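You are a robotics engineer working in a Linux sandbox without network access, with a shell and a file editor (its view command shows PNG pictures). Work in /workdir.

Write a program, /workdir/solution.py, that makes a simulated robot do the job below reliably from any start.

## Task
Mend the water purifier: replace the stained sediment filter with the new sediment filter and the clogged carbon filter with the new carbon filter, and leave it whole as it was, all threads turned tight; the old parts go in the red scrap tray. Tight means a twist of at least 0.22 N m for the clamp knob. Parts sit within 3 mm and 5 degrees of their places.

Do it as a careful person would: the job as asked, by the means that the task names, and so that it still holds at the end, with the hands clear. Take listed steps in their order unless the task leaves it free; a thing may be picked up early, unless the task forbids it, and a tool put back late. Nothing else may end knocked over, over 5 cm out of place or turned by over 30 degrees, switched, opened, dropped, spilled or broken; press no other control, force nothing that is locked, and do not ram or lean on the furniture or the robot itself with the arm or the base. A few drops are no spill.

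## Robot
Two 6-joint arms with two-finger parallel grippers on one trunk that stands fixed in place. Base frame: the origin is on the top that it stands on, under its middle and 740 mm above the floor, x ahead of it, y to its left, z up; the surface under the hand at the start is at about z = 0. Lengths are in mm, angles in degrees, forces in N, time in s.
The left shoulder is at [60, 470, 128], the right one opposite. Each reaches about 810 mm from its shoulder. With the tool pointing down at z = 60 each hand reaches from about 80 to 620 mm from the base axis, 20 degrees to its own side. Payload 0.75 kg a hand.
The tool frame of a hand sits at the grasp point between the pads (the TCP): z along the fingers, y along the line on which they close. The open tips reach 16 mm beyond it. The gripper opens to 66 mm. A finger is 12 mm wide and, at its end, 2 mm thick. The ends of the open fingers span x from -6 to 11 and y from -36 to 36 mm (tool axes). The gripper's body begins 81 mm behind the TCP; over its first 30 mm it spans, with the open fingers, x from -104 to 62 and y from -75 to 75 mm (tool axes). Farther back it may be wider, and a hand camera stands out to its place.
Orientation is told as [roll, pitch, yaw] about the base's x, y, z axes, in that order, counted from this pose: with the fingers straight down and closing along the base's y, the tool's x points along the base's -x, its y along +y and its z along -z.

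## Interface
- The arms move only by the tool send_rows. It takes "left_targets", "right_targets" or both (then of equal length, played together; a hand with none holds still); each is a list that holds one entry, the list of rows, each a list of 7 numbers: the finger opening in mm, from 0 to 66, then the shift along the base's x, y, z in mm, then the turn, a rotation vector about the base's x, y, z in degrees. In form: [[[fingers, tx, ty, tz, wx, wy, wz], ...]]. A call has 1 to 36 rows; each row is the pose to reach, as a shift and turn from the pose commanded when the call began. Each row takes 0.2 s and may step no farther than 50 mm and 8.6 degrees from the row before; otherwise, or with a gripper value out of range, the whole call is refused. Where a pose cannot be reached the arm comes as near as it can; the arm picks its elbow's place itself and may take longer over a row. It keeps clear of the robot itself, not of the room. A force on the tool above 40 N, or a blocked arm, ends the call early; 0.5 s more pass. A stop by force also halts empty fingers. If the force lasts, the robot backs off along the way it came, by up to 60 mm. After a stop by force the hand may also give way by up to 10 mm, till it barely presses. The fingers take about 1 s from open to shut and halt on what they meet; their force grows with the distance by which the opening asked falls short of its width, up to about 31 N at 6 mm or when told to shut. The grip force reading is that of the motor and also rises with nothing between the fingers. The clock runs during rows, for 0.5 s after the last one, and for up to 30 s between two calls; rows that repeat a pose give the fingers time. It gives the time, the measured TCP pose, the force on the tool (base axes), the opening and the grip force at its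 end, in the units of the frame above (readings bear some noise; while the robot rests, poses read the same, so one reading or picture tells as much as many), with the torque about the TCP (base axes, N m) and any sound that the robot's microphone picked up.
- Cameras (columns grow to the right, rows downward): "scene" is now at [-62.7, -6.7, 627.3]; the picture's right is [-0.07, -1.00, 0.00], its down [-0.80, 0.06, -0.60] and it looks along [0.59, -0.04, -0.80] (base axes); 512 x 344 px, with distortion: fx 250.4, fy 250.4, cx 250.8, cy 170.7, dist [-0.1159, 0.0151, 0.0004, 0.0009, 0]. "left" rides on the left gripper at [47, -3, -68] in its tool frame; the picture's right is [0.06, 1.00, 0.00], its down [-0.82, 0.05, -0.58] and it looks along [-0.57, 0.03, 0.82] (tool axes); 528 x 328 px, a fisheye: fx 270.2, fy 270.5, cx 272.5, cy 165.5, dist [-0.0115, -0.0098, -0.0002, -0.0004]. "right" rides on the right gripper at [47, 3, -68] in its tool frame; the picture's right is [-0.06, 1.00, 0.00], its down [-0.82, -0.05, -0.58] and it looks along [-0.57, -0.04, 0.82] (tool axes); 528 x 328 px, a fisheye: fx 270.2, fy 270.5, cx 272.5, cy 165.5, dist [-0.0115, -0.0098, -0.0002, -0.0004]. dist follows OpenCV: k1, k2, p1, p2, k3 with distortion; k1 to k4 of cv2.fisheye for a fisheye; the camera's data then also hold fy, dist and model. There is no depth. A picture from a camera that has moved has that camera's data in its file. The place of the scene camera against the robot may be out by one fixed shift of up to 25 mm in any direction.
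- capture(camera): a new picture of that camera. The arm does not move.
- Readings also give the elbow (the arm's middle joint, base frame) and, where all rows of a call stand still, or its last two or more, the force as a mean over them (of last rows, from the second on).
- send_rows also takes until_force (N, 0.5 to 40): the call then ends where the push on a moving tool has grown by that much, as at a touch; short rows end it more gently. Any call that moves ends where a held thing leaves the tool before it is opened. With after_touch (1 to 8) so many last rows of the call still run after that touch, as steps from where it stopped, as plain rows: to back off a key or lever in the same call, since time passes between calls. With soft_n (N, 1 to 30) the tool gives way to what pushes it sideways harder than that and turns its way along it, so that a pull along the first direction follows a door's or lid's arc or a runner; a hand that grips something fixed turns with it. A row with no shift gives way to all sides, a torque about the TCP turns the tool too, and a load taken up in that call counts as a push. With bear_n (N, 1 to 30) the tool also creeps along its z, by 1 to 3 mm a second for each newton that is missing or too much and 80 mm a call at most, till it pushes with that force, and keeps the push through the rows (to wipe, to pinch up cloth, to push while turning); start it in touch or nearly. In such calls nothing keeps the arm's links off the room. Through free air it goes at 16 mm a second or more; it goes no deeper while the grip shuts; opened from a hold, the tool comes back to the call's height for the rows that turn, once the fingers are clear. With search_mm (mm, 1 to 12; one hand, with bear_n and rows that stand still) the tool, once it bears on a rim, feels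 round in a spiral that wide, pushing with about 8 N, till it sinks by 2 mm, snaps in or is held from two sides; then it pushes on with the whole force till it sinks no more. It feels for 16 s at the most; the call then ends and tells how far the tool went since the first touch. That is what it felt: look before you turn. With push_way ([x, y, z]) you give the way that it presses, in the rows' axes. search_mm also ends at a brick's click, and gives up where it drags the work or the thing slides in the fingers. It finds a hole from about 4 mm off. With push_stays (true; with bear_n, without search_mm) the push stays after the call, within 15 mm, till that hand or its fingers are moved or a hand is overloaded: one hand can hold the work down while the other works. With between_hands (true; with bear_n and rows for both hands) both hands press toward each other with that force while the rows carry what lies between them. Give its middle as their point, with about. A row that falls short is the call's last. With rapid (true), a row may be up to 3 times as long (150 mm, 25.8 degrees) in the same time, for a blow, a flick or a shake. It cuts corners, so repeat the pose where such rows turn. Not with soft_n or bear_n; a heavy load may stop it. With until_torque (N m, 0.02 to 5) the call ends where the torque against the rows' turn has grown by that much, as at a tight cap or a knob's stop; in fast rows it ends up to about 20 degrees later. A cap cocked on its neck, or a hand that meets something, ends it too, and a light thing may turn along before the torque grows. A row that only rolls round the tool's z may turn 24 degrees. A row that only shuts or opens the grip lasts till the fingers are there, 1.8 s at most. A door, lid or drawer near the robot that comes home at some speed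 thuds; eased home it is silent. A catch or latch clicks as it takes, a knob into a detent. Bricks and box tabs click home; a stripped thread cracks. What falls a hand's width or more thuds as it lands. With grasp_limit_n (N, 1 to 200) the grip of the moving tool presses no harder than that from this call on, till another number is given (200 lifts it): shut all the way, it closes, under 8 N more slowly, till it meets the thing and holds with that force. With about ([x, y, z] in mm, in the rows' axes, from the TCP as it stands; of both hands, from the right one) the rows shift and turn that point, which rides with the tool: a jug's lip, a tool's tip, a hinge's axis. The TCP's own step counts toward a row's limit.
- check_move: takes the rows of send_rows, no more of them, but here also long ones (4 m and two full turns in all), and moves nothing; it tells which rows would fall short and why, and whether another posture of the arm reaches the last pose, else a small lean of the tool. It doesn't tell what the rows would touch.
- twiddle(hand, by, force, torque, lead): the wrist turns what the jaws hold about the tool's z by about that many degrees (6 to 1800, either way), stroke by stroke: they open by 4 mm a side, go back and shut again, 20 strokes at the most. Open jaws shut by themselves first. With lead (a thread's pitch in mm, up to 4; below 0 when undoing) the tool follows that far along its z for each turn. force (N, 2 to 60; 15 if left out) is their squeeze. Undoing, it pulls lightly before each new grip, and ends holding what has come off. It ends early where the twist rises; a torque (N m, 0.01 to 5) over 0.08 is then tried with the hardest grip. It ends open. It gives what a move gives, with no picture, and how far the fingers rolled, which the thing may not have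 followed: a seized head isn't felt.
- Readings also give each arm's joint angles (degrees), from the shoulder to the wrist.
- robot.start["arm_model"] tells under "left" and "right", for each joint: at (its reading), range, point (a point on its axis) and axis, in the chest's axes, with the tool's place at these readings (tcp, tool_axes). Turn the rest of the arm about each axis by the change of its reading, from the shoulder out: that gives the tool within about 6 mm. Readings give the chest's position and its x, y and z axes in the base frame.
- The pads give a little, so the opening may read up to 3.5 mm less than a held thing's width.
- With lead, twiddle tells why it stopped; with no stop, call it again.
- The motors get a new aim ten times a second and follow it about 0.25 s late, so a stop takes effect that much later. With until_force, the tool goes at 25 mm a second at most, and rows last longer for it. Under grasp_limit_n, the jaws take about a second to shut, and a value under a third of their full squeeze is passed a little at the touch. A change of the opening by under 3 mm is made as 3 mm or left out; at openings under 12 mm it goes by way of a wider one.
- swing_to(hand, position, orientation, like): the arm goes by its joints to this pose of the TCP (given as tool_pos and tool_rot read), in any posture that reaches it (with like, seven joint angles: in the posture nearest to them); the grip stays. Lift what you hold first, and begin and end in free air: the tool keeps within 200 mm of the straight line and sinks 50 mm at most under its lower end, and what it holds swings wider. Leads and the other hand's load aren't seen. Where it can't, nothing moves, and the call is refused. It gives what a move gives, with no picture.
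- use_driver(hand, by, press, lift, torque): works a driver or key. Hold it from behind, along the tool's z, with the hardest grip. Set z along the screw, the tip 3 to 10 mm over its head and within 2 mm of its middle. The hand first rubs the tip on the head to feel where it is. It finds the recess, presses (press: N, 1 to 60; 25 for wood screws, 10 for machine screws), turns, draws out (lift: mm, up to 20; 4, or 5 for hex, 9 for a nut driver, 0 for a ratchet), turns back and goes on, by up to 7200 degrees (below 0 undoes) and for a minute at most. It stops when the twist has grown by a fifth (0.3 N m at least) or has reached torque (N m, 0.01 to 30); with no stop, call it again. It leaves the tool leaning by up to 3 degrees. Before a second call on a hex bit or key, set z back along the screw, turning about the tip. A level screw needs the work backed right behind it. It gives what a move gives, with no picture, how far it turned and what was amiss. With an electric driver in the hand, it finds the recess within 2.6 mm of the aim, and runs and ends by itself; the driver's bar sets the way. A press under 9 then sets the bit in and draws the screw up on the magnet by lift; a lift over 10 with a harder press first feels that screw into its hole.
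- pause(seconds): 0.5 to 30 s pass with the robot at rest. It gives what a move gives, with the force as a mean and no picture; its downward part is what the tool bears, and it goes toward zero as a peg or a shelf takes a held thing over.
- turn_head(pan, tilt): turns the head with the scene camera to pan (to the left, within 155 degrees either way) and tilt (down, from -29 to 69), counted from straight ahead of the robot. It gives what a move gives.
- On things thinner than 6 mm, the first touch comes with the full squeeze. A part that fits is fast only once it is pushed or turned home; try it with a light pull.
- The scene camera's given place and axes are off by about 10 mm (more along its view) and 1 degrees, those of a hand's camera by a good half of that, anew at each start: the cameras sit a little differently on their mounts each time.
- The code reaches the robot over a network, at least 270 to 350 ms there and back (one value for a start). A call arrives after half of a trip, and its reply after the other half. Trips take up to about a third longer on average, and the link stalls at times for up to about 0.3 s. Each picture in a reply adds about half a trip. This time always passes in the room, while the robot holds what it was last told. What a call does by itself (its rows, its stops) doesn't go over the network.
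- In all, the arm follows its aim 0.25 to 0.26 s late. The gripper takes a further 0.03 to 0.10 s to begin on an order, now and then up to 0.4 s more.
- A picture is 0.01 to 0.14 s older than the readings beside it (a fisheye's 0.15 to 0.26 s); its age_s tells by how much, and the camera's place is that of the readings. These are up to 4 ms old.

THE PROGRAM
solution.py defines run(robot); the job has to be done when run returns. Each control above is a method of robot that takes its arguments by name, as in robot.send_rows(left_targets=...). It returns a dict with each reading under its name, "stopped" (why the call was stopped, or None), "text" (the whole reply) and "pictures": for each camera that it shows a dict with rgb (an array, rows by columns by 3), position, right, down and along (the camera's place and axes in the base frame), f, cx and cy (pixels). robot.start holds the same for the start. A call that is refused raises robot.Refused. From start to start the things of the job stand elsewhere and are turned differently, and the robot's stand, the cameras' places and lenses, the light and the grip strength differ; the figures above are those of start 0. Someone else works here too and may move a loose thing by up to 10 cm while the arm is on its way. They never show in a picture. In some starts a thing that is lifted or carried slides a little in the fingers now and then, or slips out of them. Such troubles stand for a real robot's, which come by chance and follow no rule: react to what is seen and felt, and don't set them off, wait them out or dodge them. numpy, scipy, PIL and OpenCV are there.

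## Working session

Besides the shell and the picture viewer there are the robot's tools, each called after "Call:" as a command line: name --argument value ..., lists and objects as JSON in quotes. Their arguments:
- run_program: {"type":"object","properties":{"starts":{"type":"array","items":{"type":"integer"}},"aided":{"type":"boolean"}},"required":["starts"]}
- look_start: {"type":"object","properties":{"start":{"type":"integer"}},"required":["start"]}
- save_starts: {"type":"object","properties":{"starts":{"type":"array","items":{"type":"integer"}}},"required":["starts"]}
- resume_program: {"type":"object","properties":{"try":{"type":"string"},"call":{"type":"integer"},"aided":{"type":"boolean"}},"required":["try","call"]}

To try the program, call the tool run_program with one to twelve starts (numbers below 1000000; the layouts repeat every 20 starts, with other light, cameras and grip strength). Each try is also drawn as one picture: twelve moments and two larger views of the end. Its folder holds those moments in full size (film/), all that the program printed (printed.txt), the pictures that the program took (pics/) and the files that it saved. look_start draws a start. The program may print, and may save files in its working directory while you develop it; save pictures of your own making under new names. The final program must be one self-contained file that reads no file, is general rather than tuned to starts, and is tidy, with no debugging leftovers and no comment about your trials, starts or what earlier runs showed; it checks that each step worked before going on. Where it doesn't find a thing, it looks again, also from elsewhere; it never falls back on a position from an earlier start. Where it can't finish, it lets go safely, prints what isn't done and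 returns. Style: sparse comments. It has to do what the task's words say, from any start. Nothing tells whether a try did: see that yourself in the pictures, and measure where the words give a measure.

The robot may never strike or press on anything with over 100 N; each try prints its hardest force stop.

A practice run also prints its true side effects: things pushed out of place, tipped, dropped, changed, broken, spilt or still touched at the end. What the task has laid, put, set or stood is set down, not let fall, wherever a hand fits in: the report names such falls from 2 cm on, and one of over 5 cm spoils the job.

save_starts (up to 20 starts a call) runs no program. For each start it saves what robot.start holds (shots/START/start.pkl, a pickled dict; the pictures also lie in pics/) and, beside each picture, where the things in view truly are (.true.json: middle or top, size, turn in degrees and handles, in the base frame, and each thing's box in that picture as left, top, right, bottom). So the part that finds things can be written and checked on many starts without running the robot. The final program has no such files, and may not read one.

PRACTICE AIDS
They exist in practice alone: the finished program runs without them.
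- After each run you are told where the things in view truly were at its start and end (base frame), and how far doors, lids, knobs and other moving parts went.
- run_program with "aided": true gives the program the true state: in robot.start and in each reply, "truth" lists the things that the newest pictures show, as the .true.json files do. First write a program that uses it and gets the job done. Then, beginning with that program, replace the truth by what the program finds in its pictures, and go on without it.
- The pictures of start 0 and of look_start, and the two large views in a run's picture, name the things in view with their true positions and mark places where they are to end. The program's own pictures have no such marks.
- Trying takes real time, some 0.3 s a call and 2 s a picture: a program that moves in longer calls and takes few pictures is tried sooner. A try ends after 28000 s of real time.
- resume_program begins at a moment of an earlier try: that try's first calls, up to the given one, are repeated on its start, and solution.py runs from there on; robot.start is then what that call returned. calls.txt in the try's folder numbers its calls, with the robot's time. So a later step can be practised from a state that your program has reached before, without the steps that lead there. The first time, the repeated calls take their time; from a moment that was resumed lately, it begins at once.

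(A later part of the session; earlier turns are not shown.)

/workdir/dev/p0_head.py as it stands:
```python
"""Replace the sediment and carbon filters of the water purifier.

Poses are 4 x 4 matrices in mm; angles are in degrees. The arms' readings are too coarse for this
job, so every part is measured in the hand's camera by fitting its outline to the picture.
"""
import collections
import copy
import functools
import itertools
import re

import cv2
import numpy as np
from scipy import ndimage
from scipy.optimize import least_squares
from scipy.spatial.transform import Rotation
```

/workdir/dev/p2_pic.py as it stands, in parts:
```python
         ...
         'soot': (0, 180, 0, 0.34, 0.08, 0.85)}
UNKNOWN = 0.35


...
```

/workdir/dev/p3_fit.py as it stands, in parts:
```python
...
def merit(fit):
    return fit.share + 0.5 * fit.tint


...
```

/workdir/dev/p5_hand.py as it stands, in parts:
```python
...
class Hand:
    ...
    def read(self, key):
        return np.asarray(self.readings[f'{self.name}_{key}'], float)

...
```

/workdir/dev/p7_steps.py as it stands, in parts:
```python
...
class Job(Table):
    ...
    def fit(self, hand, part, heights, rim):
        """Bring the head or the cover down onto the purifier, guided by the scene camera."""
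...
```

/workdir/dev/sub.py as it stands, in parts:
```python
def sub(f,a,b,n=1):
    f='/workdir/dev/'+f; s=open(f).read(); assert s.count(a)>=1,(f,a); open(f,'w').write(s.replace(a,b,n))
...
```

```bash
cd /workdir; cat dev/p6_job.py
```

```text
# ---------------------------------------------------------------- the table

class Table:
    """What stands where, and how the hands move things about."""

    def __init__(self, robot):
        self.robot = robot
        readings = dict(robot.start)
        self.hands = {name: Hand(robot, name, readings) for name in SHOULDER}
        self.purifier = Thing('purifier', CLOSED_BODY)
        self.standing, self.reserved, self.seats = [self.purifier], [], {}
        self.scene_shift, self.gaze, self.before = np.zeros(3), (0, 0), None

    # ------------------------------------------------------------ finding things

    def scene(self):
        picture = Picture(self.robot.capture(camera='scene')['pictures']['scene'])
        picture.pose = shifted(picture.pose, self.scene_shift)
        return picture

    def face(self, pan, tilt):
        if norm(np.subtract(self.gaze, (pan, tilt))) > 0.1:
            self.robot.turn_head(pan=float(pan), tilt=float(tilt))
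            self.gaze = pan, tilt

    def spot(self, picture, thing, radius, lift=0):
        """Search the scene camera's picture for a thing. Gives its pose, or None."""
        T, share, tint = locate(picture, thing.model, inv(picture.pose), thing.pose, radius, lift, 180, 1)
        if share < 0.45 or tint < 0.22:
            return None
        T, eye = picture.pose @ T, picture.pose[:3, 3]
        top = apply(T, Z * thing.model.height)
        level = eye + (top - eye) * (thing.pose[2, 3] + thing.model.height - eye[2]) / (top[2] - eye[2])
        turn = wrap(yaw_of(T) - yaw_of(thing.pose), thing.model.period or 1)
        thing.pose = upright(*level[:2], thing.pose[2, 3], yaw_of(thing.pose) + turn)
        thing.views = {}
        return T

    def find(self, thing, radius=130):
        """Look for a thing with the scene camera, from several directions if need be."""
        self.clear()
        pan = np.clip(heading(thing.pose[:2, 3] + [60, 0]), -70, 70)
        for turn, reach in ((None, radius), ((pan, 62), radius), ((pan / 2, 50), 480), ((35, 62), 480), ((-35, 62), 480)):
            if turn:
                self.face(*turn)
            if self.spot(self.scene(), thing, reach) is not None:
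                return
        thing.astray = thing in self.seats
        raise Trouble(f'the {thing.name} is not to be seen')

    def view(self, hand, point, distance):
        """Bring a hand's camera over a point; farther off, if something is in the way."""
        self.clear(hand)
        while self.room(apply(hand.viewpoint(point, distance), hull(66))) < self.leeway:
            distance += 15
        hand.opening = 66
        hand.travel(hand.viewpoint(point, distance), self.headroom(hand))

    def sight(self, hand, thing):
        """Go and look at a thing from some way off; find it anew if it is not there."""
        hand.recall(self.purifier if thing.astray else thing)
        for distance in (190, 230, 160, 190):
            expected = thing.summit
            self.view(hand, expected, distance + 0.8 * thing.own.radius * thing.astray)
            found = hand.look(thing, 55, 15, 8)
            if found and norm(thing.summit - expected) < 45:
                return
            if not found and not thing.astray:
                self.find(thing)
        thing.astray = thing in self.seats
        thing.missed.append(thing.summit)
        raise Trouble(f'the {hand.name} hand cannot make out the {thing.name}')

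    def nearest(self, point):
        return min(self.hands.values(), key=lambda hand: norm(point - SHOULDER[hand.name]))

    def overview(self):
        self.clear()
        self.face(0, 62)
        return self.scene()

    def search(self, thing):
        """Find a stray thing, however it lies. Look where the scene has changed, where it was lost and behind the purifier."""
        self.forget(thing)
        search, lost, purifier = Search(self, thing), thing.summit, self.purifier.pose[:3, 3]
        picture = self.overview()
        for view in (picture.changes(self.before or picture), picture):
            search.add(view, inv(picture.pose), lost, 460, 0)
        lost[2] = max(top * (gap < 1) for gap, top in self.gaps(lost)) + 30
        behind = purifier + 125 * unit((purifier - picture.pose[:3, 3]) * [1, 1, 0])
        visited = []
        for _ in range(6):
            first, *others = (thing.own.summit(lead.pose) for lead in search.leads)
            sure = search.leads[0].worth > 1.2 or search.leads[0].support - search.leads[0].doubt > 0.3
            points = [first] if sure else [first, lost, behind, *others]
            points = [point for point in points if all(norm(point - other) > 55 for other in visited)]
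            if not points:
                break
            visited.append(points[0])
            hand = self.nearest(points[0])
            hand.recall(self.purifier)
            self.view(hand, points[0], 180 + thing.own.radius)
            search.add(hand.picture(), hand.mount @ inv(hand.pose), points[0], 80, 22)
        leads = [lead for lead in search.leads if lead.support > 0 and lead.worth > 0.15]
        if not leads:
            raise Trouble(f'the {thing.name} is not to be found')
        T = search.way_up(leads[0].pose)
        if thing.own.period:
            T = min(T @ TURNS[::6], key=lambda alike: norm(difference(alike, thing.pose)[3:]))
        thing.pose = shifted(T, Z * thing.own.sunk(T))

    # ------------------------------------------------------------ room

    @property
    def leeway(self):
        """How far to keep off the known things; a stray one may lie on them."""
        return 75 if any(thing.astray for thing in self.seats) else 25

    def headroom(self, hand):
        """The TCP's height at which the hand and its load pass over everything."""
        return (hand.grasp[2, 3] if hand.held else 16) + self.purifier.model.height + self.leeway

    def clear(self, but=None):
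        for hand in self.hands.values():
            rest = np.array([250, hand.side * 400, 300])
            if hand is not but and norm(hand.pose[:3, 3] - rest) > 40:
                R = rot(-Z * bearing(hand.name, hand.pose[:3, 3])) @ hand.pose[:3, :3] if hand.held else DOWN
                hand.travel(pose(rest, rot(Z * bearing(hand.name, rest)) @ R), self.headroom(hand))

    def gaps(self, points, but=None, solid=False):
        """For each solid on the table, the points' level distances from it and the height of its top."""
        for thing in self.standing:
            shapes = [(thing.pose, shape) for shape in thing.own.shapes if thing is not but]
            shapes += [(thing.pose @ at, shape) for part, at in thing.parts.items() if part is not but for shape in part.own.shapes]
            for T, shape in shapes:
                if shape.solid or not solid:
                    yield np.maximum(shape.gap(apply(inv(T), points)), 0), T[2, 3] + shape.z1

    def room(self, points, but=None):
        return np.min([np.hypot(gap, np.maximum(points[..., 2] - top, 0)).min(-1) for gap, top in self.gaps(points, but)], 0)

    def costs(self, hand, thing, tools):
        """How awkward it is to hold a thing in each of these tool poses. Over AWKWARD it cannot be done."""
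        outside = np.vstack([hull(thing.top.opening), bite(thing.top)])
        points = outside @ tools[:, :3, :3].transpose(0, 2, 1) + tools[:, None, :3, 3]
        room = np.minimum(self.room(points, thing), off_robot(points))
        angles = np.array([joints(hand.name, T) for T in tools])
        spin = np.abs([spin_of(hand.name, T) for T in tools])
        lean = np.degrees(np.arccos(np.clip(-tools[:, 2, 2], -1, 1)))
        faults = [5 * (3 - room), 3 * (np.minimum(0.15 * norm(outside - PAD, axis=1), 12) - points[..., 2]).max(1),
                  np.maximum(JOINT_RANGE[0] - angles, angles - JOINT_RANGE[1]).max(1), lean - 55, (spin - 75) / 20,
                  [SLACK - slack(hand.name, shifted(T, Z * 30)) for T in tools]]
        return np.maximum(20 - room, 0) + 0.08 * spin + 0.4 * lean + 3 * np.maximum(faults, 0).sum(0)

    def hold_costs(self, hand, thing, place, grip=None):
        tools = place @ (grip or thing.top).holds
        return self.costs(hand, thing, tools.reshape(-1, 4, 4)).reshape(tools.shape[:2])

    def turn_costs(self, thing, place):
        """A round thing may be set down turned by any of TURNS; a square one by quarters, but on its seat rather not."""
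        return np.where(YAWS % 90, np.inf, (YAWS > 0) * (20 if place[2, 3] else 6)) if thing.own.period else 0 * YAWS

    def choose(self, hand, thing, goal):
        """The best way to take a thing, as (cost, grip, tool pose in its frame): as it has fallen, or so as to suit a goal."""
        grip = thing.fallen if goal is None else thing.top
        costs = self.hold_costs(hand, thing, self.pose_of(thing), grip)
        if goal is not None:
            there = self.hold_costs(hand, thing, goal)
            there = np.min([np.roll(there, -i, 0) + cost for i, cost in enumerate(self.turn_costs(thing, goal))], 0)
            costs = 0.85 * np.maximum(costs, there) + 0.15 * np.minimum(costs, there)
        return costs.min(), grip, grip.holds[np.unravel_index(costs.argmin(), costs.shape)]

    def facing(self, hand, place):
        """The turn with which the held thing is best brought to a place."""
        return TURNS[np.argmin(self.costs(hand, hand.held, place @ TURNS @ inv(hand.grasp)) + self.turn_costs(hand.held, place))]

    def best_hand(self, thing, place):
        return min(self.hands.values(), key=lambda hand: self.hold_costs(hand, thing, place).min())

    def free_places(self, thing, hands):
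        """Places on the table near the robot and in reach of these hands, and their merits; the roomiest first."""
        ways = circle(1, 0, 36)[:, :2]
        outlines = [apply(other.pose, other.own.corners) for other in self.standing + self.reserved if other is not thing]
        outlines += [shape.corners() for shape in ROBOT]
        bounds = [(outline[:, :2] @ ways.T).max(0) for outline in outlines]
        places = np.array([(x, y) for x in range(20, 360, 10) for y in range(-400, 401, 10)], float)
        reach = np.array([norm(places - SHOULDER[hand.name][:2], axis=1) for hand in hands])
        strain = np.interp(reach, [120, 240, 560, 610, 900], [120, 0, 0, 12, 600]).sum(0) + 0.03 * places[:, 0]
        if len(set(hands)) > 1:
            strain += np.maximum(150 - norm(places, axis=1), 0)
        spans = [(apply(turn, thing.own.shapes[0].corners())[:, :2] @ ways.T).min(0) for turn in TURNS]
        room = np.array([np.min([(places @ ways.T + span - bound).max(1) for bound in bounds], 0) for span in spans])
        merits = np.minimum(room, (45 if thing.own.period else 60) + room / 10) - strain - 1000 * (room < 10)
        if room.max() < 10:
            raise Trouble(f'there is no room to put the {thing.name} down')
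        ranks = np.unique(np.geomspace(1, 6000, 900).astype(int))
        turns, spots = np.unravel_index(np.argsort(-merits, None)[ranks], merits.shape)
        return np.array([upright(*places[i], 0, YAWS[k]) for k, i in zip(turns, spots)]), merits[turns, spots]

    def carry(self, hand, target):
        """Take the load to a tool pose, low over the table but clear of all that stands on it."""
        start, outside = hand.pose, hand.outside
        shares = np.linspace(0, 1, 31)
        straight = np.array([between(hand.name, start, target, s) for s in shares])
        aside = unit(np.cross(Z, (target - start)[:3, 3]))
        routes = []
        for bulge in range(-180, 181, 30):
            way = straight.copy()
            way[:, :3, 3] = (way[:, :3, 3] + np.outer(np.sin(np.pi * shares), aside * bulge)) * [1, 1, 0]
            points = outside @ way[:, :3, :3].transpose(0, 2, 1) + way[:, None, :3, 3]
            ground = np.max([top * (gap < 20) for gap, top in self.gaps(points)], 0)
            floor = (ground + 20 - points[..., 2]).max(1)
            floor[[0, -1]] = np.maximum(floor[[0, -1]], [start[2, 3], target[2, 3]])
            run = np.cumsum([0, *norm(np.diff(way[:, :3, 3], axis=0), axis=1)])
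            way[:, 2, 3] = (floor - 1.3 * np.abs(run[:, None] - run)).max(1)
            trespass = np.maximum(35 - off_robot(points), 0)
            trespass += np.maximum(way[:, 0, 3] - max(start[0, 3], target[0, 3]) - 15, 0) + np.maximum(-way[:, 0, 3], 0)
            trespass += [max(SLACK / 2 - slack(hand.name, T), 0) / 4 for T in way]
            routes.append((run[-1] * (100 + (way[:, 2, 3] + points[..., 2].min(1)).mean()) / 100 + 2 * trespass.sum(), way))
        way = min(routes, key=lambda route: route[0])[1]
        hand.go(target, 30, via=[hand.reachable(T) for T in way])

    # ------------------------------------------------------------ taking and putting

    def host(self, thing):
        return next((other for other in self.standing if thing in other.parts), thing)

    def pose_of(self, thing):
        host = self.host(thing)
        return host.pose @ host.parts.get(thing, np.eye(4))

    def close_in(self, hand, thing, grip, hold):
        """Bring the open fingers round a thing, measuring on the way."""
        target = lambda: self.pose_of(thing) @ hold
        hand.grip, hand.opening = grip, grip.opening
        first = target() @ pose(-Z * (grip.over + 28))
        hand.go(first, 20, via=[hand.reachable(shifted(first, Z * np.clip(hand.pose[2, 3] - first[2, 3], 0, 60)))])
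        for _ in range(4):
            if not hand.look(self.host(thing), 18, 8, 5):
                raise Trouble(f'the {thing.name} is not where it was seen')
            if grip.width < 15:  # a wall leaves the fingers room enough, and cannot be measured from nearer
                return hand.settle(target(), 2, 2, step=10)
            above = target() @ pose(-Z * (grip.over + 15))
            if norm(difference(above, hand.pose)[:2]) < 2.5:
                break
            hand.settle(above, 1.5, 2)
        for _ in range(4):
            hand.settle(target(), 1.1, 3, step=8)
            if not hand.look(self.host(thing), 6, 4, 2):
                raise Trouble(f'the {thing.name} is not where it was seen')
            if norm((target() - hand.pose)[:2, 3]) < 2.4 and abs((target() - hand.pose)[2, 3]) < 4.4:
                return
        raise Trouble(f'the {hand.name} hand does not get to the {thing.name}')

    def seize(self, hand, thing, hold):
        hand.fingers(0)
        if abs(hand.width - hand.grip.width) > 4.5:
            raise Trouble(f'the fingers did not close on the {thing.name}')
        thing.pose = self.pose_of(thing)
        grasp = inv(hand.pose) @ thing.pose
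        hand.held, hand.grasp = thing, shifted(grasp, -Y * apply(grasp @ hold, PAD)[1])
        self.forget(thing)
        thing.missed = []

    def forget(self, thing):
        self.host(thing).parts.pop(thing, None)
        self.standing = [other for other in self.standing if other is not thing]
        thing.views = {}

    def lift(self, hand, by):
        hand.go(shifted(hand.pose, Z * by), 7)

    def set_down(self, hand, place):
        thing = hand.held
        self.carry(hand, shifted(place, Z * 30) @ inv(hand.grasp))
        hand.inspect()
        hand.go(shifted(place, Z * 16) @ inv(hand.grasp), 8)
        before, left = np.inf, self.bear(hand, place, 11)
        while before - left > 1.5 and left > -15:
            before, left = left, self.bear(hand, place, 6)
        if left > 15:
            raise Trouble(f'the {thing.name} does not come down')
        T = hand.pose @ hand.grasp
        hand.rise += place[2, 3] - T[2, 3]
        thing.pose, thing.astray = upright(*T[:2, 3], place[2, 3], yaw_of(T)), hand.grip is thing.fallen
        self.standing.append(thing)
        hand.release()
        hand.look(thing)

    def park(self, hand, *others):
        """Set the load down on a free place, where the other hands can reach it too."""
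        places, merits = self.free_places(hand.held, [hand, *others])
        places = places @ hand.held.own.stance(np.zeros(3), hand.grip.lean)
        self.set_down(hand, places[np.argmax(merits - self.costs(hand, hand.held, places @ inv(hand.grasp)))])

    def pick(self, hand, thing, goal):
        """Take a thing up in a way that suits the place where it is to go."""
        self.sight(hand, self.host(thing))
        cost, grip, hold = self.choose(hand, thing, goal)
        if cost > AWKWARD:
            raise Trouble(f'the {hand.name} hand has no way to take the {thing.name}')
        self.close_in(hand, thing, grip, hold)
        self.seize(hand, thing, hold)
        self.extract(hand)

    def extract(self, hand):
        """Lift the load clear of where it stands; a filter is also drawn out from among the others."""
        foot = (hand.pose @ hand.grasp - self.purifier.pose)[:3, 3]
        inside = norm(foot[:2]) < 70
        self.lift(hand, hand.held.depth if inside else 24)
        if inside and foot[2] < 70:
            hand.go(shifted(hand.pose, foot * [0.8, 0.8, 0]), 15)

    def put_aside(self, hand, thing, *others):
        self.pick(hand, thing, self.free_places(thing, [hand, *others])[0][0])
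        self.park(hand, *others)

    def fetch(self, hand, thing, goal):
        """Get a thing into a hand that is to bring it to the goal. If it stands badly for that, it is moved first."""
        other = self.best_hand(thing, self.pose_of(thing))
        apart = max(self.hold_costs(other, thing, self.pose_of(thing)).min(), self.hold_costs(hand, thing, goal).min())
        if self.choose(hand, thing, goal)[0] > min(apart + (RELAY if thing.own.period else 6), AWKWARD):
            self.put_aside(other, thing, hand)
        self.pick(hand, thing, goal)

    def bear(self, hand, seat, rows, force=3, stir=0.0, twist=0.0, **options):
        """Let the load sink onto what is under it, stirring and twisting it if asked. Gives its height over the seat."""
        start = hand.pose
        middle = (start @ hand.grasp)[:3, 3]
        path = []
        for i in range(rows):
            size = np.sin(np.pi * (i + 1) / rows)
            aside = rot(Z * 55 * i) @ X * stir * size
            path.append(shifted(turned(rot(Z * twist * size * np.sin(0.6 * i)), middle) @ start, aside))
        hand.send(path, bear_n=force, push_way=[0, 0, -1], **options)
        return (hand.pose @ hand.grasp)[2, 3] - seat[2, 3]

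    def sink(self, hand, seat, rim):
        """Ease the load down into its seat. If it misses the way in, it stops rim above it. Tells whether it went home."""
        left = (hand.pose @ hand.grasp)[2, 3] - seat[2, 3]
        left, searched = self.bear(hand, seat, min(int(left / 2.2) + 3, 30)), False
        for _ in range(5):
            if left < min(rim / 2, 4):
                return True
            before, left = left, self.bear(hand, seat, 20, 5, 2.5, 4 if left < 12 and hand.held.own.period else 0)
            if before - left < 1.5 and left > min(rim / 2, 4):
                if searched or left < rim - 4:
                    return False
                left, searched = self.bear(hand, seat, 3, 4, search_mm=6), True
                hand.send([hand.pose] * 6, soft_n=2)
        return False

    # ------------------------------------------------------------ mishaps

    def hand_over(self, giver):
        """Pass a thing that is held as it has fallen to the other hand, which takes it by its top. Gives that hand."""
        thing, taker = giver.held, self.hands[OTHER[giver.name]]
        if giver.grip is SIDE_GRIP:
            offer = pose(R=pointing(-90 * giver.side, 40))
        else:
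            offer = pose(R=align(-Z, -giver.side * Y) @ DOWN)
            offer = pose(R=align((offer @ giver.grasp)[:3, 2], offer[:3, 2], 0.5)) @ offer
        self.carry(giver, shifted(offer, MEETING - apply(offer @ giver.grasp, thing.own.middle)))
        thing.pose = giver.pose @ giver.grasp
        target = holding(apply(thing.pose, Z * thing.contact), heading(-thing.pose[:3, 2]), 66)
        hold = inv(thing.pose) @ target
        taker.recall(self.purifier)
        taker.go(target @ pose(-Z * 110))
        if not any(taker.look(thing, radius, 25, 15) for radius in (22, 55)):
            raise Trouble(f'the {taker.name} hand cannot make out the {thing.name}')
        self.close_in(taker, thing, thing.top, hold)
        self.seize(taker, thing, hold)
        giver.release()
        self.clear(taker)
        return taker

    def rescue(self, thing):
        """Stand a stray thing on a free place. A filter may stand on either end."""
        ends = thing.own.ends(thing.pose) if thing.fallen is SIDE_GRIP else [thing.pose]
        options = []
        for hand, thing.pose in itertools.product(self.hands.values(), ends):
            for goal in (self.free_places(thing, [hand])[0][0], None):
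                options.append((self.choose(hand, thing, goal)[0], hand, thing.pose, goal))
        _, hand, thing.pose, goal = min(options, key=lambda option: option[0])
        self.pick(hand, thing, goal)
        self.park(self.hand_over(hand) if goal is None else hand)

    def free_hands(self):
        """Draw the empty hands back, and put down what the others hold."""
        for hand in sorted(self.hands.values(), key=lambda hand: bool(hand.held)):
            if hand.held:
                self.extract(hand)
                self.park(hand)
            elif hand.grip:
                hand.release()
            self.clear(self.hands[OTHER[hand.name]])
```

```bash
cd /workdir; cat dev/p7_steps.py
```

```text
# ---------------------------------------------------------------- the job

class Job(Table):
    def __init__(self, robot):
        super().__init__(robot)
        self.cover = Thing('cover', COVER, 68, 34, 62, (0, 90, 115, 140, 164, 180), under_grip((70.5, 0, 24), 7, 60, 44))
        self.knob = Thing('clamp knob', KNOB, 9, 34, 30, (0, 90, 180), under_grip((0, 0, 13), 34, 13, 40))
        self.head = Thing('filter head', HEAD, 22, 40, 66, (0, 166, 180), under_grip((38, 38, 4), 55, 10, 24))
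        filters = lambda **kinds: {kind: Thing(f'{state} {kind} filter', filter_model(tint), 78, 44, 32) for kind, (state, tint) in kinds.items()}
        self.old = filters(sediment=('stained', 'brown'), carbon=('clogged', 'soot'))
        self.new = filters(sediment=('new', 'white'), carbon=('new', 'blue'))
        self.kept = filters(membrane=('sound', 'green'), mineral=('sound', 'pink'))
        self.scrap = Thing('scrap tray', tray_model('red', 30))
        self.spares = Thing('spares tray', tray_model('purple', 13))
        self.seats = {self.head: pose(HEAD_SEAT), self.knob: pose(KNOB_SEAT), self.cover: pose(COVER_SEAT)}
        self.purifier.parts = dict(self.seats)
        self.seats.update({group[kind]: pose(SOCKETS[kind]) for group in (self.old, self.new, self.kept) for kind in group})
        self.standing += [self.scrap, self.spares, *self.new.values()]
        self.as_found = {}
        self.surveyed = self.oriented = self.tight = False

    def survey(self):
        """Find everything. What a hand's camera shows of the purifier corrects the scene camera's place."""
        purifier = self.purifier
        self.clear()
        for hand in self.hands.values():
            hand.calibrate()
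        self.find(purifier, 480)
        self.near, self.far = sorted(self.hands.values(), key=lambda hand: norm(purifier.pose[:3, 3] - SHOULDER[hand.name]))
        self.sight(self.near, purifier)
        self.clear()
        seen = self.spot(self.scene(), copy.copy(purifier), 70, 40)
        if seen is None or norm((purifier.pose - seen)[:3, 3] + self.scene_shift) > 55:
            raise Trouble('the cameras disagree about the purifier')
        self.scene_shift += (purifier.pose - seen)[:3, 3]
        for thing in (self.scrap, self.spares):
            self.find(thing, 480)
        for thing in self.new.values():
            thing.pose = shifted(self.spares.pose, Z * 4)
            self.find(thing)
        self.head.pose = self.free_places(self.head, [self.near])[0][0]
        self.reserved, self.surveyed = [self.head], True

    def take_off(self, hand, part):
        self.as_found.setdefault(part, self.before)
        self.put_aside(hand, part)

    def remove_cover(self):
        self.take_off(self.far, self.cover)

    def at_knob(self, hand, spin):
        """The tool pose round the knob, finger tips just over the head, with the wrist rolled by spin."""
        point = apply(self.purifier.pose, (KNOB_SEAT + self.purifier.parts[self.knob][:3, 3]) / 2 + Z * self.knob.contact)
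        yaw = bearing(hand.name, point)
        return pose(point, pointing(yaw, hand.tilt_for(point + Z * 10, yaw))) @ pose(-Z * PAD[2], rot(Z * spin))

    def knob_height(self, hand):
        """Measure the knob's lift off its seat, against the head."""
        picture, seat = hand.picture(), self.purifier.parts[self.knob]
        if not any(hand.look(self.purifier, *search, picture) for search in ((6, 4, 2), (18, 8, 12))):
            raise Trouble('the clamp knob cannot be made out')
        camera = hand.mount @ inv(hand.pose)
        guesses = [camera @ self.purifier.pose @ seat @ pose(Z * dz) for dz in (0, -2.5, 2.5)]
        T = max((refine(picture, KNOB.edges, G, G, [1, 1, 5, 0.1, 0.1, 0.01]) for G in guesses), key=lambda fit: fit[1])[0]
        return (inv(camera @ self.purifier.pose) @ T)[2, 3] - KNOB_SEAT[2]

    def take_knob(self, hand, spin):
        """Roll the open hand to spin and shut it on the knob. Gives the knob's lift off its seat."""
        hand.roll(hand.pose, spin - hand.spin)
        for _ in range(6):
            height = self.knob_height(hand)
            if (np.abs(difference(self.at_knob(hand, spin), hand.pose)[:3]) > [1.8, 1.8, 4.8]).any():
                hand.settle(self.at_knob(hand, spin), 1.1, 3, step=6)
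                continue
            hand.fingers(0)
            if abs(hand.width - self.knob.top.width) < 3:
                hand.grasp = inv(hand.pose) @ self.pose_of(self.knob)
                return height
            hand.fingers(52)
            hand.go(shifted(hand.pose, Z * 4))
        raise Trouble('the fingers do not close on the clamp knob')

    def reach_knob(self, hand):
        self.sight(hand, self.purifier)
        point = apply(self.pose_of(self.knob), Z * self.knob.contact)
        yaw = bearing(hand.name, point)
        hold = inv(self.pose_of(self.knob)) @ holding(point, yaw, hand.tilt_for(point + Z * 45, yaw))
        self.close_in(hand, self.knob, self.knob.top, hold)

    def unscrew(self):
        hand, parts = self.near, self.purifier.parts
        self.reach_knob(hand)
        for _ in range(14):
            height = (self.take_knob(hand, SWEEP / 2) + parts[self.knob][2, 3] - KNOB_SEAT[2]) / 2
            off = height > THREAD - 1 and self.comes_off(hand)
            if not off:
                hand.roll(hand.pose, -SWEEP, STROKE)
                parts[self.knob] = pose(KNOB_SEAT + Z * min(height + STROKE, THREAD))
                off = height + STROKE > THREAD - 0.5 and self.comes_off(hand)
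            if off:
                hand.roll(hand.pose, -hand.spin)
                return self.park(hand)
            hand.fingers(52)
        raise Trouble('the clamp knob does not come off')

    def comes_off(self, hand):
        """Pull lightly at the knob, and lift it off if it follows."""
        start, seat, hand.held = hand.pose, self.purifier.parts.pop(self.knob), self.knob
        hand.send([start] * 11, bear_n=2, push_way=[0, 0, 1])
        picture = hand.picture()
        hand.inspect(picture)
        hand.look(self.purifier, 8, 14, 4, picture)
        gap = (hand.pose @ hand.grasp)[2, 3] - KNOB_SEAT[2]
        if gap > THREAD + 4:
            self.lift(hand, max(34 - gap, 1))
            return True
        hand.go(start, 3)
        hand.held, self.purifier.parts[self.knob] = None, seat
        return False

    def remove_head(self):
        self.reserved = []
        self.take_off(self.near, self.head)

    def orient(self):
        """Tell by the filters' colours which way round the open purifier stands."""
        hand, purifier = self.near, self.purifier
        purifier.own, purifier.parts = OPEN_BODY, {part: self.seats[part] for part in (*self.old.values(), *self.kept.values())}
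        hand.recall(purifier)
        hand.travel(hand.viewpoint(apply(purifier.pose, Z * 126), 200), self.headroom(hand))
        picture, camera = hand.picture(), hand.mount @ inv(hand.pose)
        turns = [pose(R=rot(Z * yaw)) for yaw in (0, 90, 180, 270)]
        fits = [locate(picture, purifier.model, camera, purifier.pose @ turn, 20, 8, 5, 4) for turn in turns]
        turn = turns[np.argmax([fit.share + fit.tint for fit in fits])]
        purifier.pose, purifier.views = purifier.pose @ turn, {}
        for part in (self.head, self.cover):
            self.seats[part] = inv(turn) @ self.seats[part]
        if not hand.look(purifier, 20, 8, 5, picture):
            raise Trouble('the open purifier cannot be made out')
        self.oriented = True
        self.audit(hand, picture)

    def audit(self, hand, picture):
        """Check that the filters stand straight in their sockets."""
        def share(part):
            T = hand.mount @ inv(hand.pose) @ self.pose_of(part)
            return refine(picture, FILTER_TOP.edges, T, T, [1.5, 1.5, 1, 0.01, 0.01, 0.01], (3, 2))[1]
        worst = min(self.purifier.parts, key=share)
        if share(worst) < 0.3:
            worst.pose, worst.astray = self.pose_of(worst), True
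            raise Trouble(f'the {worst.name} has been knocked aside')

    def scrap_place(self, hand):
        """A corner of the scrap tray: the farthest one, or the one opposite what is already in it."""
        corners = [self.scrap.pose @ pose((x, y, 4)) for x in (-28, 28) for y in (-28, 28)]
        shunned = [self.pose_of(part)[:3, 3] for part in self.scrap.parts] or [SHOULDER[hand.name]]
        return max(corners, key=lambda corner: min(norm(corner[:3, 3] - at) for at in shunned))

    def discard(self, old):
        hand = self.best_hand(old, self.scrap.pose @ pose(Z * 4))
        self.fetch(hand, old, self.scrap_place(hand))
        hand.recall(self.scrap)
        for _ in range(3):
            place = self.scrap.pose @ pose(Z * 59)
            place = shifted(place, -(rot(Z * bearing(hand.name, place[:3, 3])) @ X) * 65)
            self.carry(hand, place @ self.facing(hand, place) @ inv(hand.grasp))
            if hand.look(self.scrap, 55, 0, 8):
                place = self.scrap_place(hand)
                self.set_down(hand, place @ self.facing(hand, place))
                self.standing.remove(old)
                self.scrap.parts[old] = inv(self.scrap.pose) @ old.pose
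                return
            self.find(self.scrap)
        raise Trouble('the scrap tray cannot be made out')

    def toward(self, hand, seat):
        """A function that gives the tool pose which holds the load some way off its seat."""
        hand.recall(self.purifier)
        turn = self.facing(hand, self.purifier.pose @ seat)
        return lambda by: self.purifier.pose @ shifted(seat, by) @ turn @ inv(hand.grasp)

    def line_up(self, hand, at, height):
        """Hold the load at a height over its seat, measuring both."""
        for _ in range(4):
            hand.settle(at(Z * height), 0.8, 2, step=12)
            picture = hand.picture()
            hand.inspect(picture)
            if not hand.look(self.purifier, 8, 5, 3, picture):
                raise Trouble('the purifier cannot be made out')
            if norm((at(Z * height) - hand.pose)[:2, 3]) < 1.2:
                break

    def insert(self, new):
        purifier, seat = self.purifier, self.seats[new]
        hand = self.best_hand(new, purifier.pose @ seat)
        self.fetch(hand, new, purifier.pose @ seat)
        at = self.toward(hand, seat)
        self.carry(hand, at(seat[:3, 3] * [0.8, 0.8, 0] + Z * 34))
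        if not hand.look(purifier, 25, 10, 6):
            raise Trouble('the purifier is not where it was seen')
        for _ in range(3):
            self.line_up(hand, at, 24)
            if self.sink(hand, purifier.pose @ seat, 12):
                purifier.parts[new] = seat
                hand.release()
                hand.look(purifier)
                return
        raise Trouble(f'the {new.name} does not go into its socket')

    def behold(self):
        """Measure the purifier by the scene camera. Gives the camera's direction and the pose that it shows."""
        self.clear()
        self.face(heading(self.purifier.pose[:2, 3] + [60, 0]), 55)
        seen = self.spot(self.scene(), copy.copy(self.purifier), 40, 15)
        if seen is None:
            raise Trouble('the purifier is not where it was seen')
        return self.gaze, seen

    def guide(self, hand, view, error=12):
        """Place the purifier under the head or the cover, which hides it from the hand's camera."""
        part, (gaze, seen) = hand.held, view
        self.face(*gaze)
        picture = self.scene()
        camera = inv(picture.pose) @ seen
        tool = camera @ inv(self.purifier.pose) @ hand.pose
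        hide_hull(picture, apply(tool, jaws(hand.width)))
        edges, rise = (COVER_OUTLINE.edges, 0.8) if part is self.cover else (part.own.edges, 0.1)
        guess, spread = tool @ hand.grasp, [error, error, rise, 0.01, 0.01, 4]
        fits = [refine(picture, edges, T, guess, spread, (4, 3, 2, 2)) for _, T in slide(picture, edges, guess, error + 2, 4)]
        T, share, _ = max(fits, key=lambda fit: fit[1] - norm((fit[0] - guess)[:3, 3]) / 150)
        if share < 0.45:
            raise Trouble(f'the {part.name} cannot be made out over the purifier')
        hand.adopt(self.purifier, hand.grasp @ inv(T) @ camera)

    def work_in(self, hand, at, rim):
        """Lower the load past the rim of its seat, circling and twisting a little so that it finds the way in."""
        heights = np.interp(range(36), [0, 11], [(hand.pose - at(Z * 0))[2, 3], rim - 10])
        sizes = np.sin(np.interp(range(36), [6, 35], [0, np.pi]))
        path = [at(Z * height + rot(Z * 40 * i) @ X * 4.5 * size) @ hand.grasp @ pose(R=rot(Z * 3 * size * np.sin(1.1 * i))) @ inv(hand.grasp)
                for i, (height, size) in enumerate(zip(heights, sizes))]
        hand.send(hand.shaken(path, np.interp(range(36), [29, 34], [0.7, 0])))

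    def fit(self, hand, part, heights, rim):
        """Bring the head or the cover down onto the purifier, guided by the scene camera."""
        purifier, seat = self.purifier, self.seats[part]
        view = self.behold()
        self.fetch(hand, part, shifted(purifier.pose @ seat, Z * 52))
        hand.inspect()
        at = self.toward(hand, seat)
        self.carry(hand, at(Z * 68))
        for _ in range(4):
            hand.inspect()
            self.guide(hand, view)
            for height in heights:
                for _ in range(3):
                    hand.settle(at(Z * height), 0.8, 2, step=8)
                    self.guide(hand, view, 6)
                    off = difference(at(Z * height) @ hand.grasp, hand.pose @ hand.grasp)
                    if norm(off[:2]) < 1.8 and norm(off[3:]) < 1.5:
                        break
            self.work_in(hand, at, rim)
            if self.sink(hand, purifier.pose @ seat, rim) if part is self.head else self.bear(hand, purifier.pose @ seat, 5) < 2.8:
                part.pose, part.astray = purifier.pose @ seat, True
                hand.release()
                change, likeness = drift(self.as_found[part], self.overview(), part.own, view[1] @ seat)
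                if likeness < 0.65 or change[2] > 2.7 or norm(change[3:5]) > 2.2:
                    raise Trouble(f'the {part.name} sits askew')
                purifier.parts[part], part.astray = seat, False
                return
            hand.go(at(Z * 60), 7)
        raise Trouble(f'the {part.name} does not go on')

    def fit_head(self):
        for part in (*self.kept.values(), *self.new.values()):
            if part not in self.purifier.parts:
                self.insert(part)
        self.fit(self.near, self.head, [52], 40)
        self.purifier.own, self.purifier.parts = CLOSED_BODY, {self.head: self.purifier.parts[self.head]}

    def fit_cover(self):
        goal = shifted(self.purifier.pose @ self.seats[self.cover], Z * 52)
        cost = lambda hand: min(self.choose(hand, self.cover, goal)[0], self.hold_costs(hand, self.cover, goal).min() + RELAY)
        self.fit(min(self.hands.values(), key=cost), self.cover, [52, 20], 7)

    def fit_knob(self):
        hand, purifier, seat = self.near, self.purifier, pose(KNOB_SEAT + Z * THREAD)
        self.fetch(hand, self.knob, purifier.pose @ seat)
        hand.inspect()
        at = self.toward(hand, seat)
        self.carry(hand, at(Z * 30))
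        if not hand.look(purifier, 25, 10, 6):
            raise Trouble('the purifier is not where it was seen')
        self.line_up(hand, at, 15)
        if not self.sink(hand, purifier.pose @ seat, 6.5):
            raise Trouble('the clamp knob does not go onto its rod')
        hand.held, purifier.parts[self.knob] = None, seat
        hand.fingers(52)

    def tighten(self):
        """Screw the knob down, then turn it on in small steps until its twist is well past tight."""
        hand, parts = self.near, self.purifier.parts
        if norm((hand.pose - self.at_knob(hand, 0))[:3, 3]) > 15:
            self.reach_knob(hand)
        twist = lambda: -hand.read('torque') @ hand.pose[:3, 2]
        running = [0.1]
        for _ in range(14):
            height = (self.take_knob(hand, -SWEEP / 2) + parts[self.knob][2, 3] - KNOB_SEAT[2]) / 2
            stopped = hand.roll(hand.pose, SWEEP, rate=20 if height > 2 else 12, bear_n=2, push_way=[0, 0, -1], until_torque=0.15)['stopped']
            height -= PITCH * (SWEEP / 2 + hand.spin) / 360
            parts[self.knob] = pose(KNOB_SEAT + Z * max(height, 0))
            if not stopped:
                running.append(twist())
            while stopped and height < 2 and hand.spin < SWEEP / 2:
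                if twist() > np.median(running) + TWIST:
                    self.tight = True
                    break
                hand.roll(hand.pose, 7)
            hand.fingers(52)
            if self.tight:
                self.lift(hand, 40)
                hand.roll(hand.pose, -hand.spin)
                hand.grip = None
                return
        raise Trouble('the clamp knob does not get tight')

    def steps(self):
        """The steps in their order: what each is to achieve, how it is done, and whether that is so now."""
        fitted = lambda part: part in self.purifier.parts
        aside = lambda part: part in self.standing
        yield 'find the parts', self.survey, lambda: self.surveyed
        yield 'take the cover off', self.remove_cover, lambda: aside(self.cover)
        yield 'unscrew the clamp knob', self.unscrew, lambda: aside(self.knob)
        yield 'take the filter head off', self.remove_head, lambda: aside(self.head)
        yield 'find the old filters', self.orient, lambda: self.oriented
        for old, new in zip(self.old.values(), self.new.values()):
            yield f'scrap the {old.name}', functools.partial(self.discard, old), lambda old=old: old in self.scrap.parts
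            yield f'fit the {new.name}', functools.partial(self.insert, new), functools.partial(fitted, new)
        yield 'put the filter head back', self.fit_head, lambda: fitted(self.head)
        yield 'put the clamp knob back', self.fit_knob, lambda: fitted(self.knob)
        yield 'tighten the clamp knob', self.tighten, lambda: self.tight
        yield 'put the cover back', self.fit_cover, lambda: fitted(self.cover)

    def recover(self):
        """After a mishap: free the hands, stand up what has fallen, and measure the purifier anew."""
        self.free_hands()
        for thing in filter(lambda thing: thing.astray, self.seats):
            self.search(thing)
            if thing is self.knob and lean_of(thing.pose) < 25 and norm((thing.pose - self.purifier.pose)[:3, 3] - KNOB_SEAT) < 22:
                self.purifier.parts[thing], thing.astray = pose(KNOB_SEAT + Z * THREAD), False  # back on its thread
            else:
                self.rescue(thing)
        if self.head in self.standing and not self.oriented:
            self.purifier.own, self.purifier.parts = STRIPPED_BODY, {}
        if self.surveyed:
            self.sight(self.near, self.purifier)
        if self.oriented and self.head not in self.purifier.parts:
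            self.audit(self.near, self.near.picture())

    def attempt(self, what, step, done):
        """Try a step a few times, mending what went wrong in between. Tells whether it worked."""
        for number in range(6):
            try:
                if number:
                    self.recover()
                if not done():
                    if self.surveyed and not any(hand.grip for hand in self.hands.values()):
                        self.before = self.overview()
                    step()
                return True
            except Exception as trouble:
                print(f'Trying to {what}: {trouble}.')
        return False

    def leave(self):
        for _ in range(3):
            try:
                return self.free_hands()
            except Exception as trouble:
                print(f'Trying to free the hands: {trouble}.')

    def work(self):
        steps = list(self.steps())
        while steps and self.attempt(*steps[0]):
            steps.pop(0)
        self.leave()
        print('Not done: ' + '; '.join(what for what, *_ in steps) + '.' if steps else 'The purifier is mended.')


def run(robot):
    Job(robot).work()
```

```bash
cd /workdir; ps -o pid,etime,time,rss,cmd -p 18997,19002,19003; sleep 240; cat /tmp/refit.txt
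```

```text
  PID     ELAPSED     TIME   RSS CMD
```

```bash
cd /workdir; sleep 200; cat /tmp/refit.txt; pgrep -af refit.py; ls runs/081*/fits.pkl runs/078*/fits.pkl | wc -l
```

```text
614 749s
081_start109 155 True brown (55, 15, 8, 1.5) 19.1 0.4 1.0 0.84 1.0
081_start110 5 False white (480, 0, 180, 1) 323.8 0.46 0.72 0.85 0.88
081_start111 5 False white (480, 0, 180, 1) 5.9 0.65 0.65 0.62 0.66
081_start111 10 False red (480, 0, 180, 1) 17.2 0.91 0.99 0.85 0.82
081_start111 11 False purple (480, 0, 180, 1) 642.8 0.76 0.43 0.98 0.0
081_start111 148 True red (55, 0, 8, 1.5) 7.0 0.5 0.6 0.5 0.64
081_start115 10 False red (480, 0, 180, 1) 6.2 0.92 0.95 0.97 0.97
081_start116 5 False white (480, 0, 180, 1) 8.1 0.73 0.85 0.67 0.89
081_start116 10 False red (480, 0, 180, 1) 6.4 0.92 0.93 0.92 0.97
081_start118 11 False purple (480, 0, 180, 1) 5.0 0.8 0.62 0.71 0.68
078_start91 11 False purple (480, 0, 180, 1) 5.5 0.69 0.52 0.7 0.65
078_start92 10 False red (480, 0, 180, 1) 11.4 0.71 0.86 0.97 0.98
078_start92 546 True brown (22, 25, 15, 8) 5.6 0.78 1.0 0.73 1.0
078_start94 11 False purple (480, 0, 180, 1) 5.4 0.74 0.49 0.71 0.67
16
```

```bash
cd /workdir; cat dev/surv.py; sed -n 55,215p dev/p3_fit.py
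```

```text
# surv.py part nparts : scene finder on saved pictures
import glob,pickle,json,sys,time,os,re
for f in sorted(glob.glob('/workdir/dev/p[0-9]_*.py')): exec(open(f).read())
np.set_printoptions(precision=2,suppress=True,linewidth=200)
def loadpic(f):
    d=json.load(open(f+'.json')); d['rgb']=cv2.imread(f+'.png')[...,::-1]; return d
def truth(s):
    out={}
    for k in range(s%20,280,20):
        f=f'/workdir/shots/{k}/pics/000_scene.true.json'
        if os.path.exists(f):
            t=json.load(open(f)); t=t['things'] if isinstance(t,dict) else t
            out.update({x['name']:x for x in t if 'centre' in x})
    return out
cases={}
for f in sorted(glob.glob('/workdir/runs/*/pics/00[5-7]_scene.png')):
    run=f.split('/')[3]; src=open(f'/workdir/runs/{run}/solution.py').read()
    if int(run[:3])>=30 and 'CALL0=' not in src and 'STATES=' not in src: cases[int(re.search(r'(\d+)$',run)[1]),'run']=f[:-4]
for f in glob.glob('/workdir/shots/*/pics/000_scene.png'): cases[int(f.split('/')[3]),'shot']=f[:-4]
class R: start={}
Hand=lambda *a:None
def trial(k):
    job=Job(R); tr=truth(k[0]); p=Picture(loadpic(cases[k])); out=[]
    for th,name,r in ((job.purifier,'purifier cover',480),(job.scrap,'red scrap tray',480),(job.spares,'purple spares tray',480),*((t,t.name,130) for t in job.new.values())):
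        if r==130: th.pose=shifted(job.spares.pose,Z*4)
        T,share,tint=locate(p,th.model,inv(p.pose),th.pose,r,0,180,1); T=p.pose@T
        if th is job.purifier: shift=tr[name]['centre'][:2]-T[:2,3]; shift*=norm(shift)<60
        err=norm(T[:2,3]+shift*(th is not job.purifier)-tr[name]['centre'][:2])
        th.pose=upright(*T[:2,3],th.pose[2,3]) if err<50 else upright(*(tr[name]['centre'][:2]-shift))
        out.append((err,share,tint))
    return out
if __name__=='__main__':
    from multiprocessing import Pool
    t=time.time(); keys=sorted(cases); res=Pool(2).map(trial,keys,4); A=np.array(res); print(len(keys),'cases %.0fs'%(time.time()-t))
    pickle.dump(dict(zip(keys,res)),open('/tmp/surv.pkl','wb'))
    for i,n in enumerate('purifier scrap spares sediment carbon'.split()):
        for kind in ('run','shot'):
            m=np.array([k[1]==kind for k in keys]); good=A[:,i,0]<(60 if i==0 else 35)
            print(n,kind,m.sum(),'share',np.percentile(A[m&good,i,1],[0,2,10,50]),'tint',np.percentile(A[m&good,i,2],[0,2,10,50]),'wrong',[(k[0],*[round(float(x),2) for x in A[j,i]]) for j,k in enumerate(keys) if m[j] and not good[j]][:9])
        self.half, self.z0, self.z1, self.edges, self.solid = np.ones(2) * half, z0, z1, edges, solid
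        self.at, self.chamfer = np.array([*at, 0.0]), chamfer

    @property
    def plan(self):
        return self.at + np.array([[1, 1, 0], [-1, 1, 0], [-1, -1, 0], [1, -1, 0]]) * [*self.half, 0]

    def corners(self):
        return np.array([a + (b - a) * s + Z * z for a, b in zip(self.plan, np.roll(self.plan, 1, 0))
                         for s in np.arange(0, 1, 0.1) for z in (self.z0, self.z1)])

    def gap(self, points):
        return norm(np.maximum(np.abs((points - self.at)[..., :2]) - self.half, 0), axis=-1)

    def outline(self, eye):
        parts = []
        for a, b in zip(self.plan, np.roll(self.plan, -1, 0)):
            cut = unit(b - a) * self.chamfer
            for z, name in ((self.z1, 'top'), (self.z0, 'foot')):
                if name in self.edges or (name == 'top' and 'back' in self.edges and np.cross(b - a, eye - a)[2] > 0):
                    parts.append(line(a + cut + Z * z, b - cut + Z * z, 4.0 if name == 'top' else 7.0))
            if 'side' in self.edges:
                parts.append(line(a + Z * self.z0, a + Z * self.z1, 6.0))
        return parts

    def crossing(self, points, rays):
        p, d = (points - self.at)[:, :2], rays[:, :2] + 1e-9
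        a, b = (0.3 - self.half - p) / d, (self.half - 0.3 - p) / d
        return np.minimum(a, b).max(1), np.maximum(a, b).min(1)


class Model:
    """Solids and coloured spots about an origin at the thing's foot. It looks alike after a turn by period.

    The edges of its sole matter only once it has fallen. If hollow, it has too many inside to tell apart.
    """

    def __init__(self, shapes, spots, period, sole=(), hollow=False):
        self.shapes, self.spots, self.period, self.sole, self.hollow = shapes, spots, period, sole, hollow
        self.corners = np.vstack([shape.corners() for shape in shapes])
        self.radius, self.height = norm(self.corners[:, :2], axis=1).max(), self.corners[:, 2].max()
        self.middle, self.squat = Z * self.height / 2, not period and self.height < 2 * self.radius

    def stance(self, foot, lean):
        """The pose in which it rests over a point, leaning by so much."""
        R = rot(Y * lean)
        return pose(foot - R @ self.middle * [1, 1, 0] - Z * (self.corners @ R[2]).min(), R)

    def ends(self, T):
        """The pose, and the same place with the ends swapped."""
        return [T, T @ pose(Z * self.height) @ FLIP]

    def levelled(self, T):
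        """The lean of a squat thing hardly shows, so it is taken to lie flat or on its side."""
        z = T[:3, 2]
        axis = unit(z * Z if abs(z[2]) > 0.7 else z - z * Z)
        return turned(align(z, axis), apply(T, self.middle)) @ T if self.squat else T

    def summit(self, T):
        return np.array([*apply(T, self.middle)[:2], apply(T, self.corners)[:, 2].max()])

    def sunk(self, T):
        """How far it is to be raised to rest on the table, unless it seems to lie on something."""
        lowest = apply(T, self.corners)[:, 2].min()
        return -lowest if lowest < 10 else 0.0

    def whole(self):
        return Model([*self.shapes, *self.sole], self.spots, self.period, hollow=self.hollow)

    def joined(self, other, at):
        shapes = [copy.copy(shape) for shape in other.shapes]
        for shape in shapes:
            shape.at, shape.z0, shape.z1 = shape.at + [*at[:2], 0], shape.z0 + at[2], shape.z1 + at[2]
        return Model(self.shapes + shapes, self.spots + [(tint, points + at) for tint, points in other.spots], self.period)

    def visible(self, points, eye):
        rays = eye - points + 1e-9
        seen = np.ones(len(points), bool)
        for shape in self.shapes:
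            if shape.solid:
                first, last = shape.crossing(points, rays)
                low, high = np.sort([(z - points[:, 2]) / rays[:, 2] for z in (shape.z0 + 0.3, shape.z1 - 0.3)], 0)
                seen &= np.maximum(np.maximum(first, low), 0) >= np.minimum(np.minimum(last, high), 1)
        return seen

    def edges(self, eye):
        """Points and tangents of the edges that can be seen from eye."""
        points, tangents = stack(edge for shape in self.shapes for edge in shape.outline(eye))
        seen = self.visible(points, eye)
        return points[seen], tangents[seen]

    def dots(self, eye):
        """The spots that can be seen from eye, and for each the index of its tint."""
        points = np.vstack([points for _, points in self.spots])
        tints = np.concatenate([[list(TINTS).index(tint)] * len(points) for tint, points in self.spots])
        seen = self.visible(points, eye)
        return points[seen], tints[seen]


def hide(picture, polygon, margin=3):
    mask = np.zeros(picture.clear.shape, np.uint8)
    corners = [np.rint(np.clip(polygon, -2000, 2000)).astype(np.int32)]
    cv2.fillPoly(mask, corners, 1)
    cv2.polylines(mask, corners, True, 1, 2 * margin)
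    picture.clear = picture.clear & (mask == 0)


def hide_hull(picture, points):
    hide(picture, cv2.convexHull(picture.project(points).astype(np.float32))[:, 0])


def hide_shapes(picture, shapes, T):
    for shape in shapes:
        hide_hull(picture, apply(T, shape.corners()))


def nudged(T, step):
    return T @ pose(step[:3], rot(step[3:]))


def difference(A, B):
    D = inv(A) @ B
    return np.concatenate([D[:3, 3], rotvec(D[:3, :3])])


def refine(picture, edges, T, prior, spread, reaches=(7, 4, 2.5, 2), sign=0):
    """Pull the pose T (camera frame) onto the picture's edges. Gives it, its share of matched edge and their count."""
    weight = 1 / np.asarray(spread, float) ** 2
    for reach in reaches:
        points, tangents = edges(inv(T)[:3, 3])
        uv, normals = picture.outline(apply(T, points), tangents @ T[:3, :3].T)
        shown = picture.shows(uv)
        if shown.sum() < 8:
            return T, 0.0, 0
        points, uv, normals = points[shown], uv[shown], normals[shown]
        offsets, strengths = picture.crossings(uv, normals, reach, sign)
        index = np.arange(len(uv))
        for width in (reach * 0.7, reach * 0.45, reach * 0.3):
            moved = ((picture.project(apply(T, points)) - uv) * normals).sum(1)
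            slopes = np.stack([((picture.project(apply(nudged(T, step), points)) - uv) * normals).sum(1) - moved
                               for step in np.eye(6) * 0.05], 1) / 0.05
            gaps = offsets - moved[:, None]
            votes = strengths / (1 + (gaps / width) ** 2)
            best = votes.argmax(1)
            gap, strength = gaps[index, best], strengths[index, best]
            trust = strength / (1 + (gap / width) ** 2) ** 2 / max(width, 1.0) ** 2
            T = nudged(T, np.linalg.solve(slopes.T @ (slopes * trust[:, None]) + np.diag(weight),
                                          slopes.T @ (trust * gap) - weight * difference(prior, T)))
    matched = np.minimum(strength / 0.45, 1) * np.exp(-0.5 * (gap / 1.0) ** 2)
    return T, matched.mean(), len(matched)


def slide(picture, edges, T, window, keep):
    """The best shifts of the outline across the picture, as (score, pose)."""
    points, tangents = edges(inv(T)[:3, 3])
    placed = apply(T, points)
    uv, normals = picture.outline(placed, tangents @ T[:3, :3].T)
    near = (placed[:, 2] > 0) & (np.abs(uv - np.divide(picture.size, 2)) < np.divide(picture.size, 2) + window).all(1)
    if near.sum() < 8:
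        return []
    uv, normals = uv[near], normals[near]
```

```bash
cd /workdir; python3 - <<'E'
exec(open('dev/sub.py').read())
sub('dev/p3_fit.py',"    return fit.share + 0.5 * fit.tint\n","    return fit.share + 0.5 * fit.tint + 1.5 * min(fit.tint, FAINT)\n")
sub('dev/p2_pic.py',"UNKNOWN = 0.35\n","FAINT, UNKNOWN = 0.22, 0.35\n")
sub('dev/p6_job.py',"if share < 0.45 or tint < 0.22:","if share < 0.45 or tint < FAINT:")
sub('dev/p0_head.py',"from scipy.optimize import least_squares\n","")
E
grep -n least_squares dev/dbg.py dev/g*.py dev/tools.py; timeout 570 python3 dev/surv.py
```

```text
Traceback (most recent call last):
  File "<stdin>", line 2, in <module>
  File "<string>", line 2, in sub
FileNotFoundError: [Errno 2] No such file or directory: '/workdir/dev/dev/p3_fit.py'
```

```bash
cd /workdir; pkill -f surv.py; cat dev/sub.py; python3 - <<'E'
exec(open('dev/sub.py').read())
sub('p3_fit.py',"    return fit.share + 0.5 * fit.tint\n","    return fit.share + 0.5 * fit.tint + 1.5 * min(fit.tint, FAINT)\n")
sub('p2_pic.py',"UNKNOWN = 0.35\n","FAINT, UNKNOWN = 0.22, 0.35\n")
sub('p6_job.py',"if share < 0.45 or tint < 0.22:","if share < 0.45 or tint < FAINT:")
sub('p0_head.py',"from scipy.optimize import least_squares\n","")
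E
grep -n least_squares dev/dbg.py dev/g*.py dev/tools.py; (python3 dev/surv.py > /tmp/surv.txt 2>&1 &) ; ./mk.sh g6; cat dev/g6.py | head -60
```

```text
def sub(f,a,b,n=1):
    f='/workdir/dev/'+f; s=open(f).read(); assert s.count(a)>=1,(f,a); open(f,'w').write(s.replace(a,b,n))
def cut(f,a,b,new):
    """replace from the start of a up to (not including) b"""
    f='/workdir/dev/'+f; s=open(f).read(); i=s.index(a); j=s.index(b,i+1) if b else len(s); open(f,'w').write(s[:i]+new+s[j:])
ONLY=[]; LAST_STEP=99; FIRST=0
def run(robot):
    job=begin(robot); rng=np.random.default_rng(int(robot.start['pictures']['scene']['rgb'].sum()))
    names={1:'cover',2:'clamp knob',3:'filter head',5:'stained sediment filter',6:'new sediment filter',7:'clogged carbon filter',8:'new carbon filter',9:'filter head',10:'clamp knob',12:'cover'}
    for i,n in names.items():
        if i in globals().get('ONLY',names): PLAN[i]=(n,round(rng.uniform(30,160)))
    full(job,globals().get('FIRST',0),globals().get('LAST_STEP',99))
```

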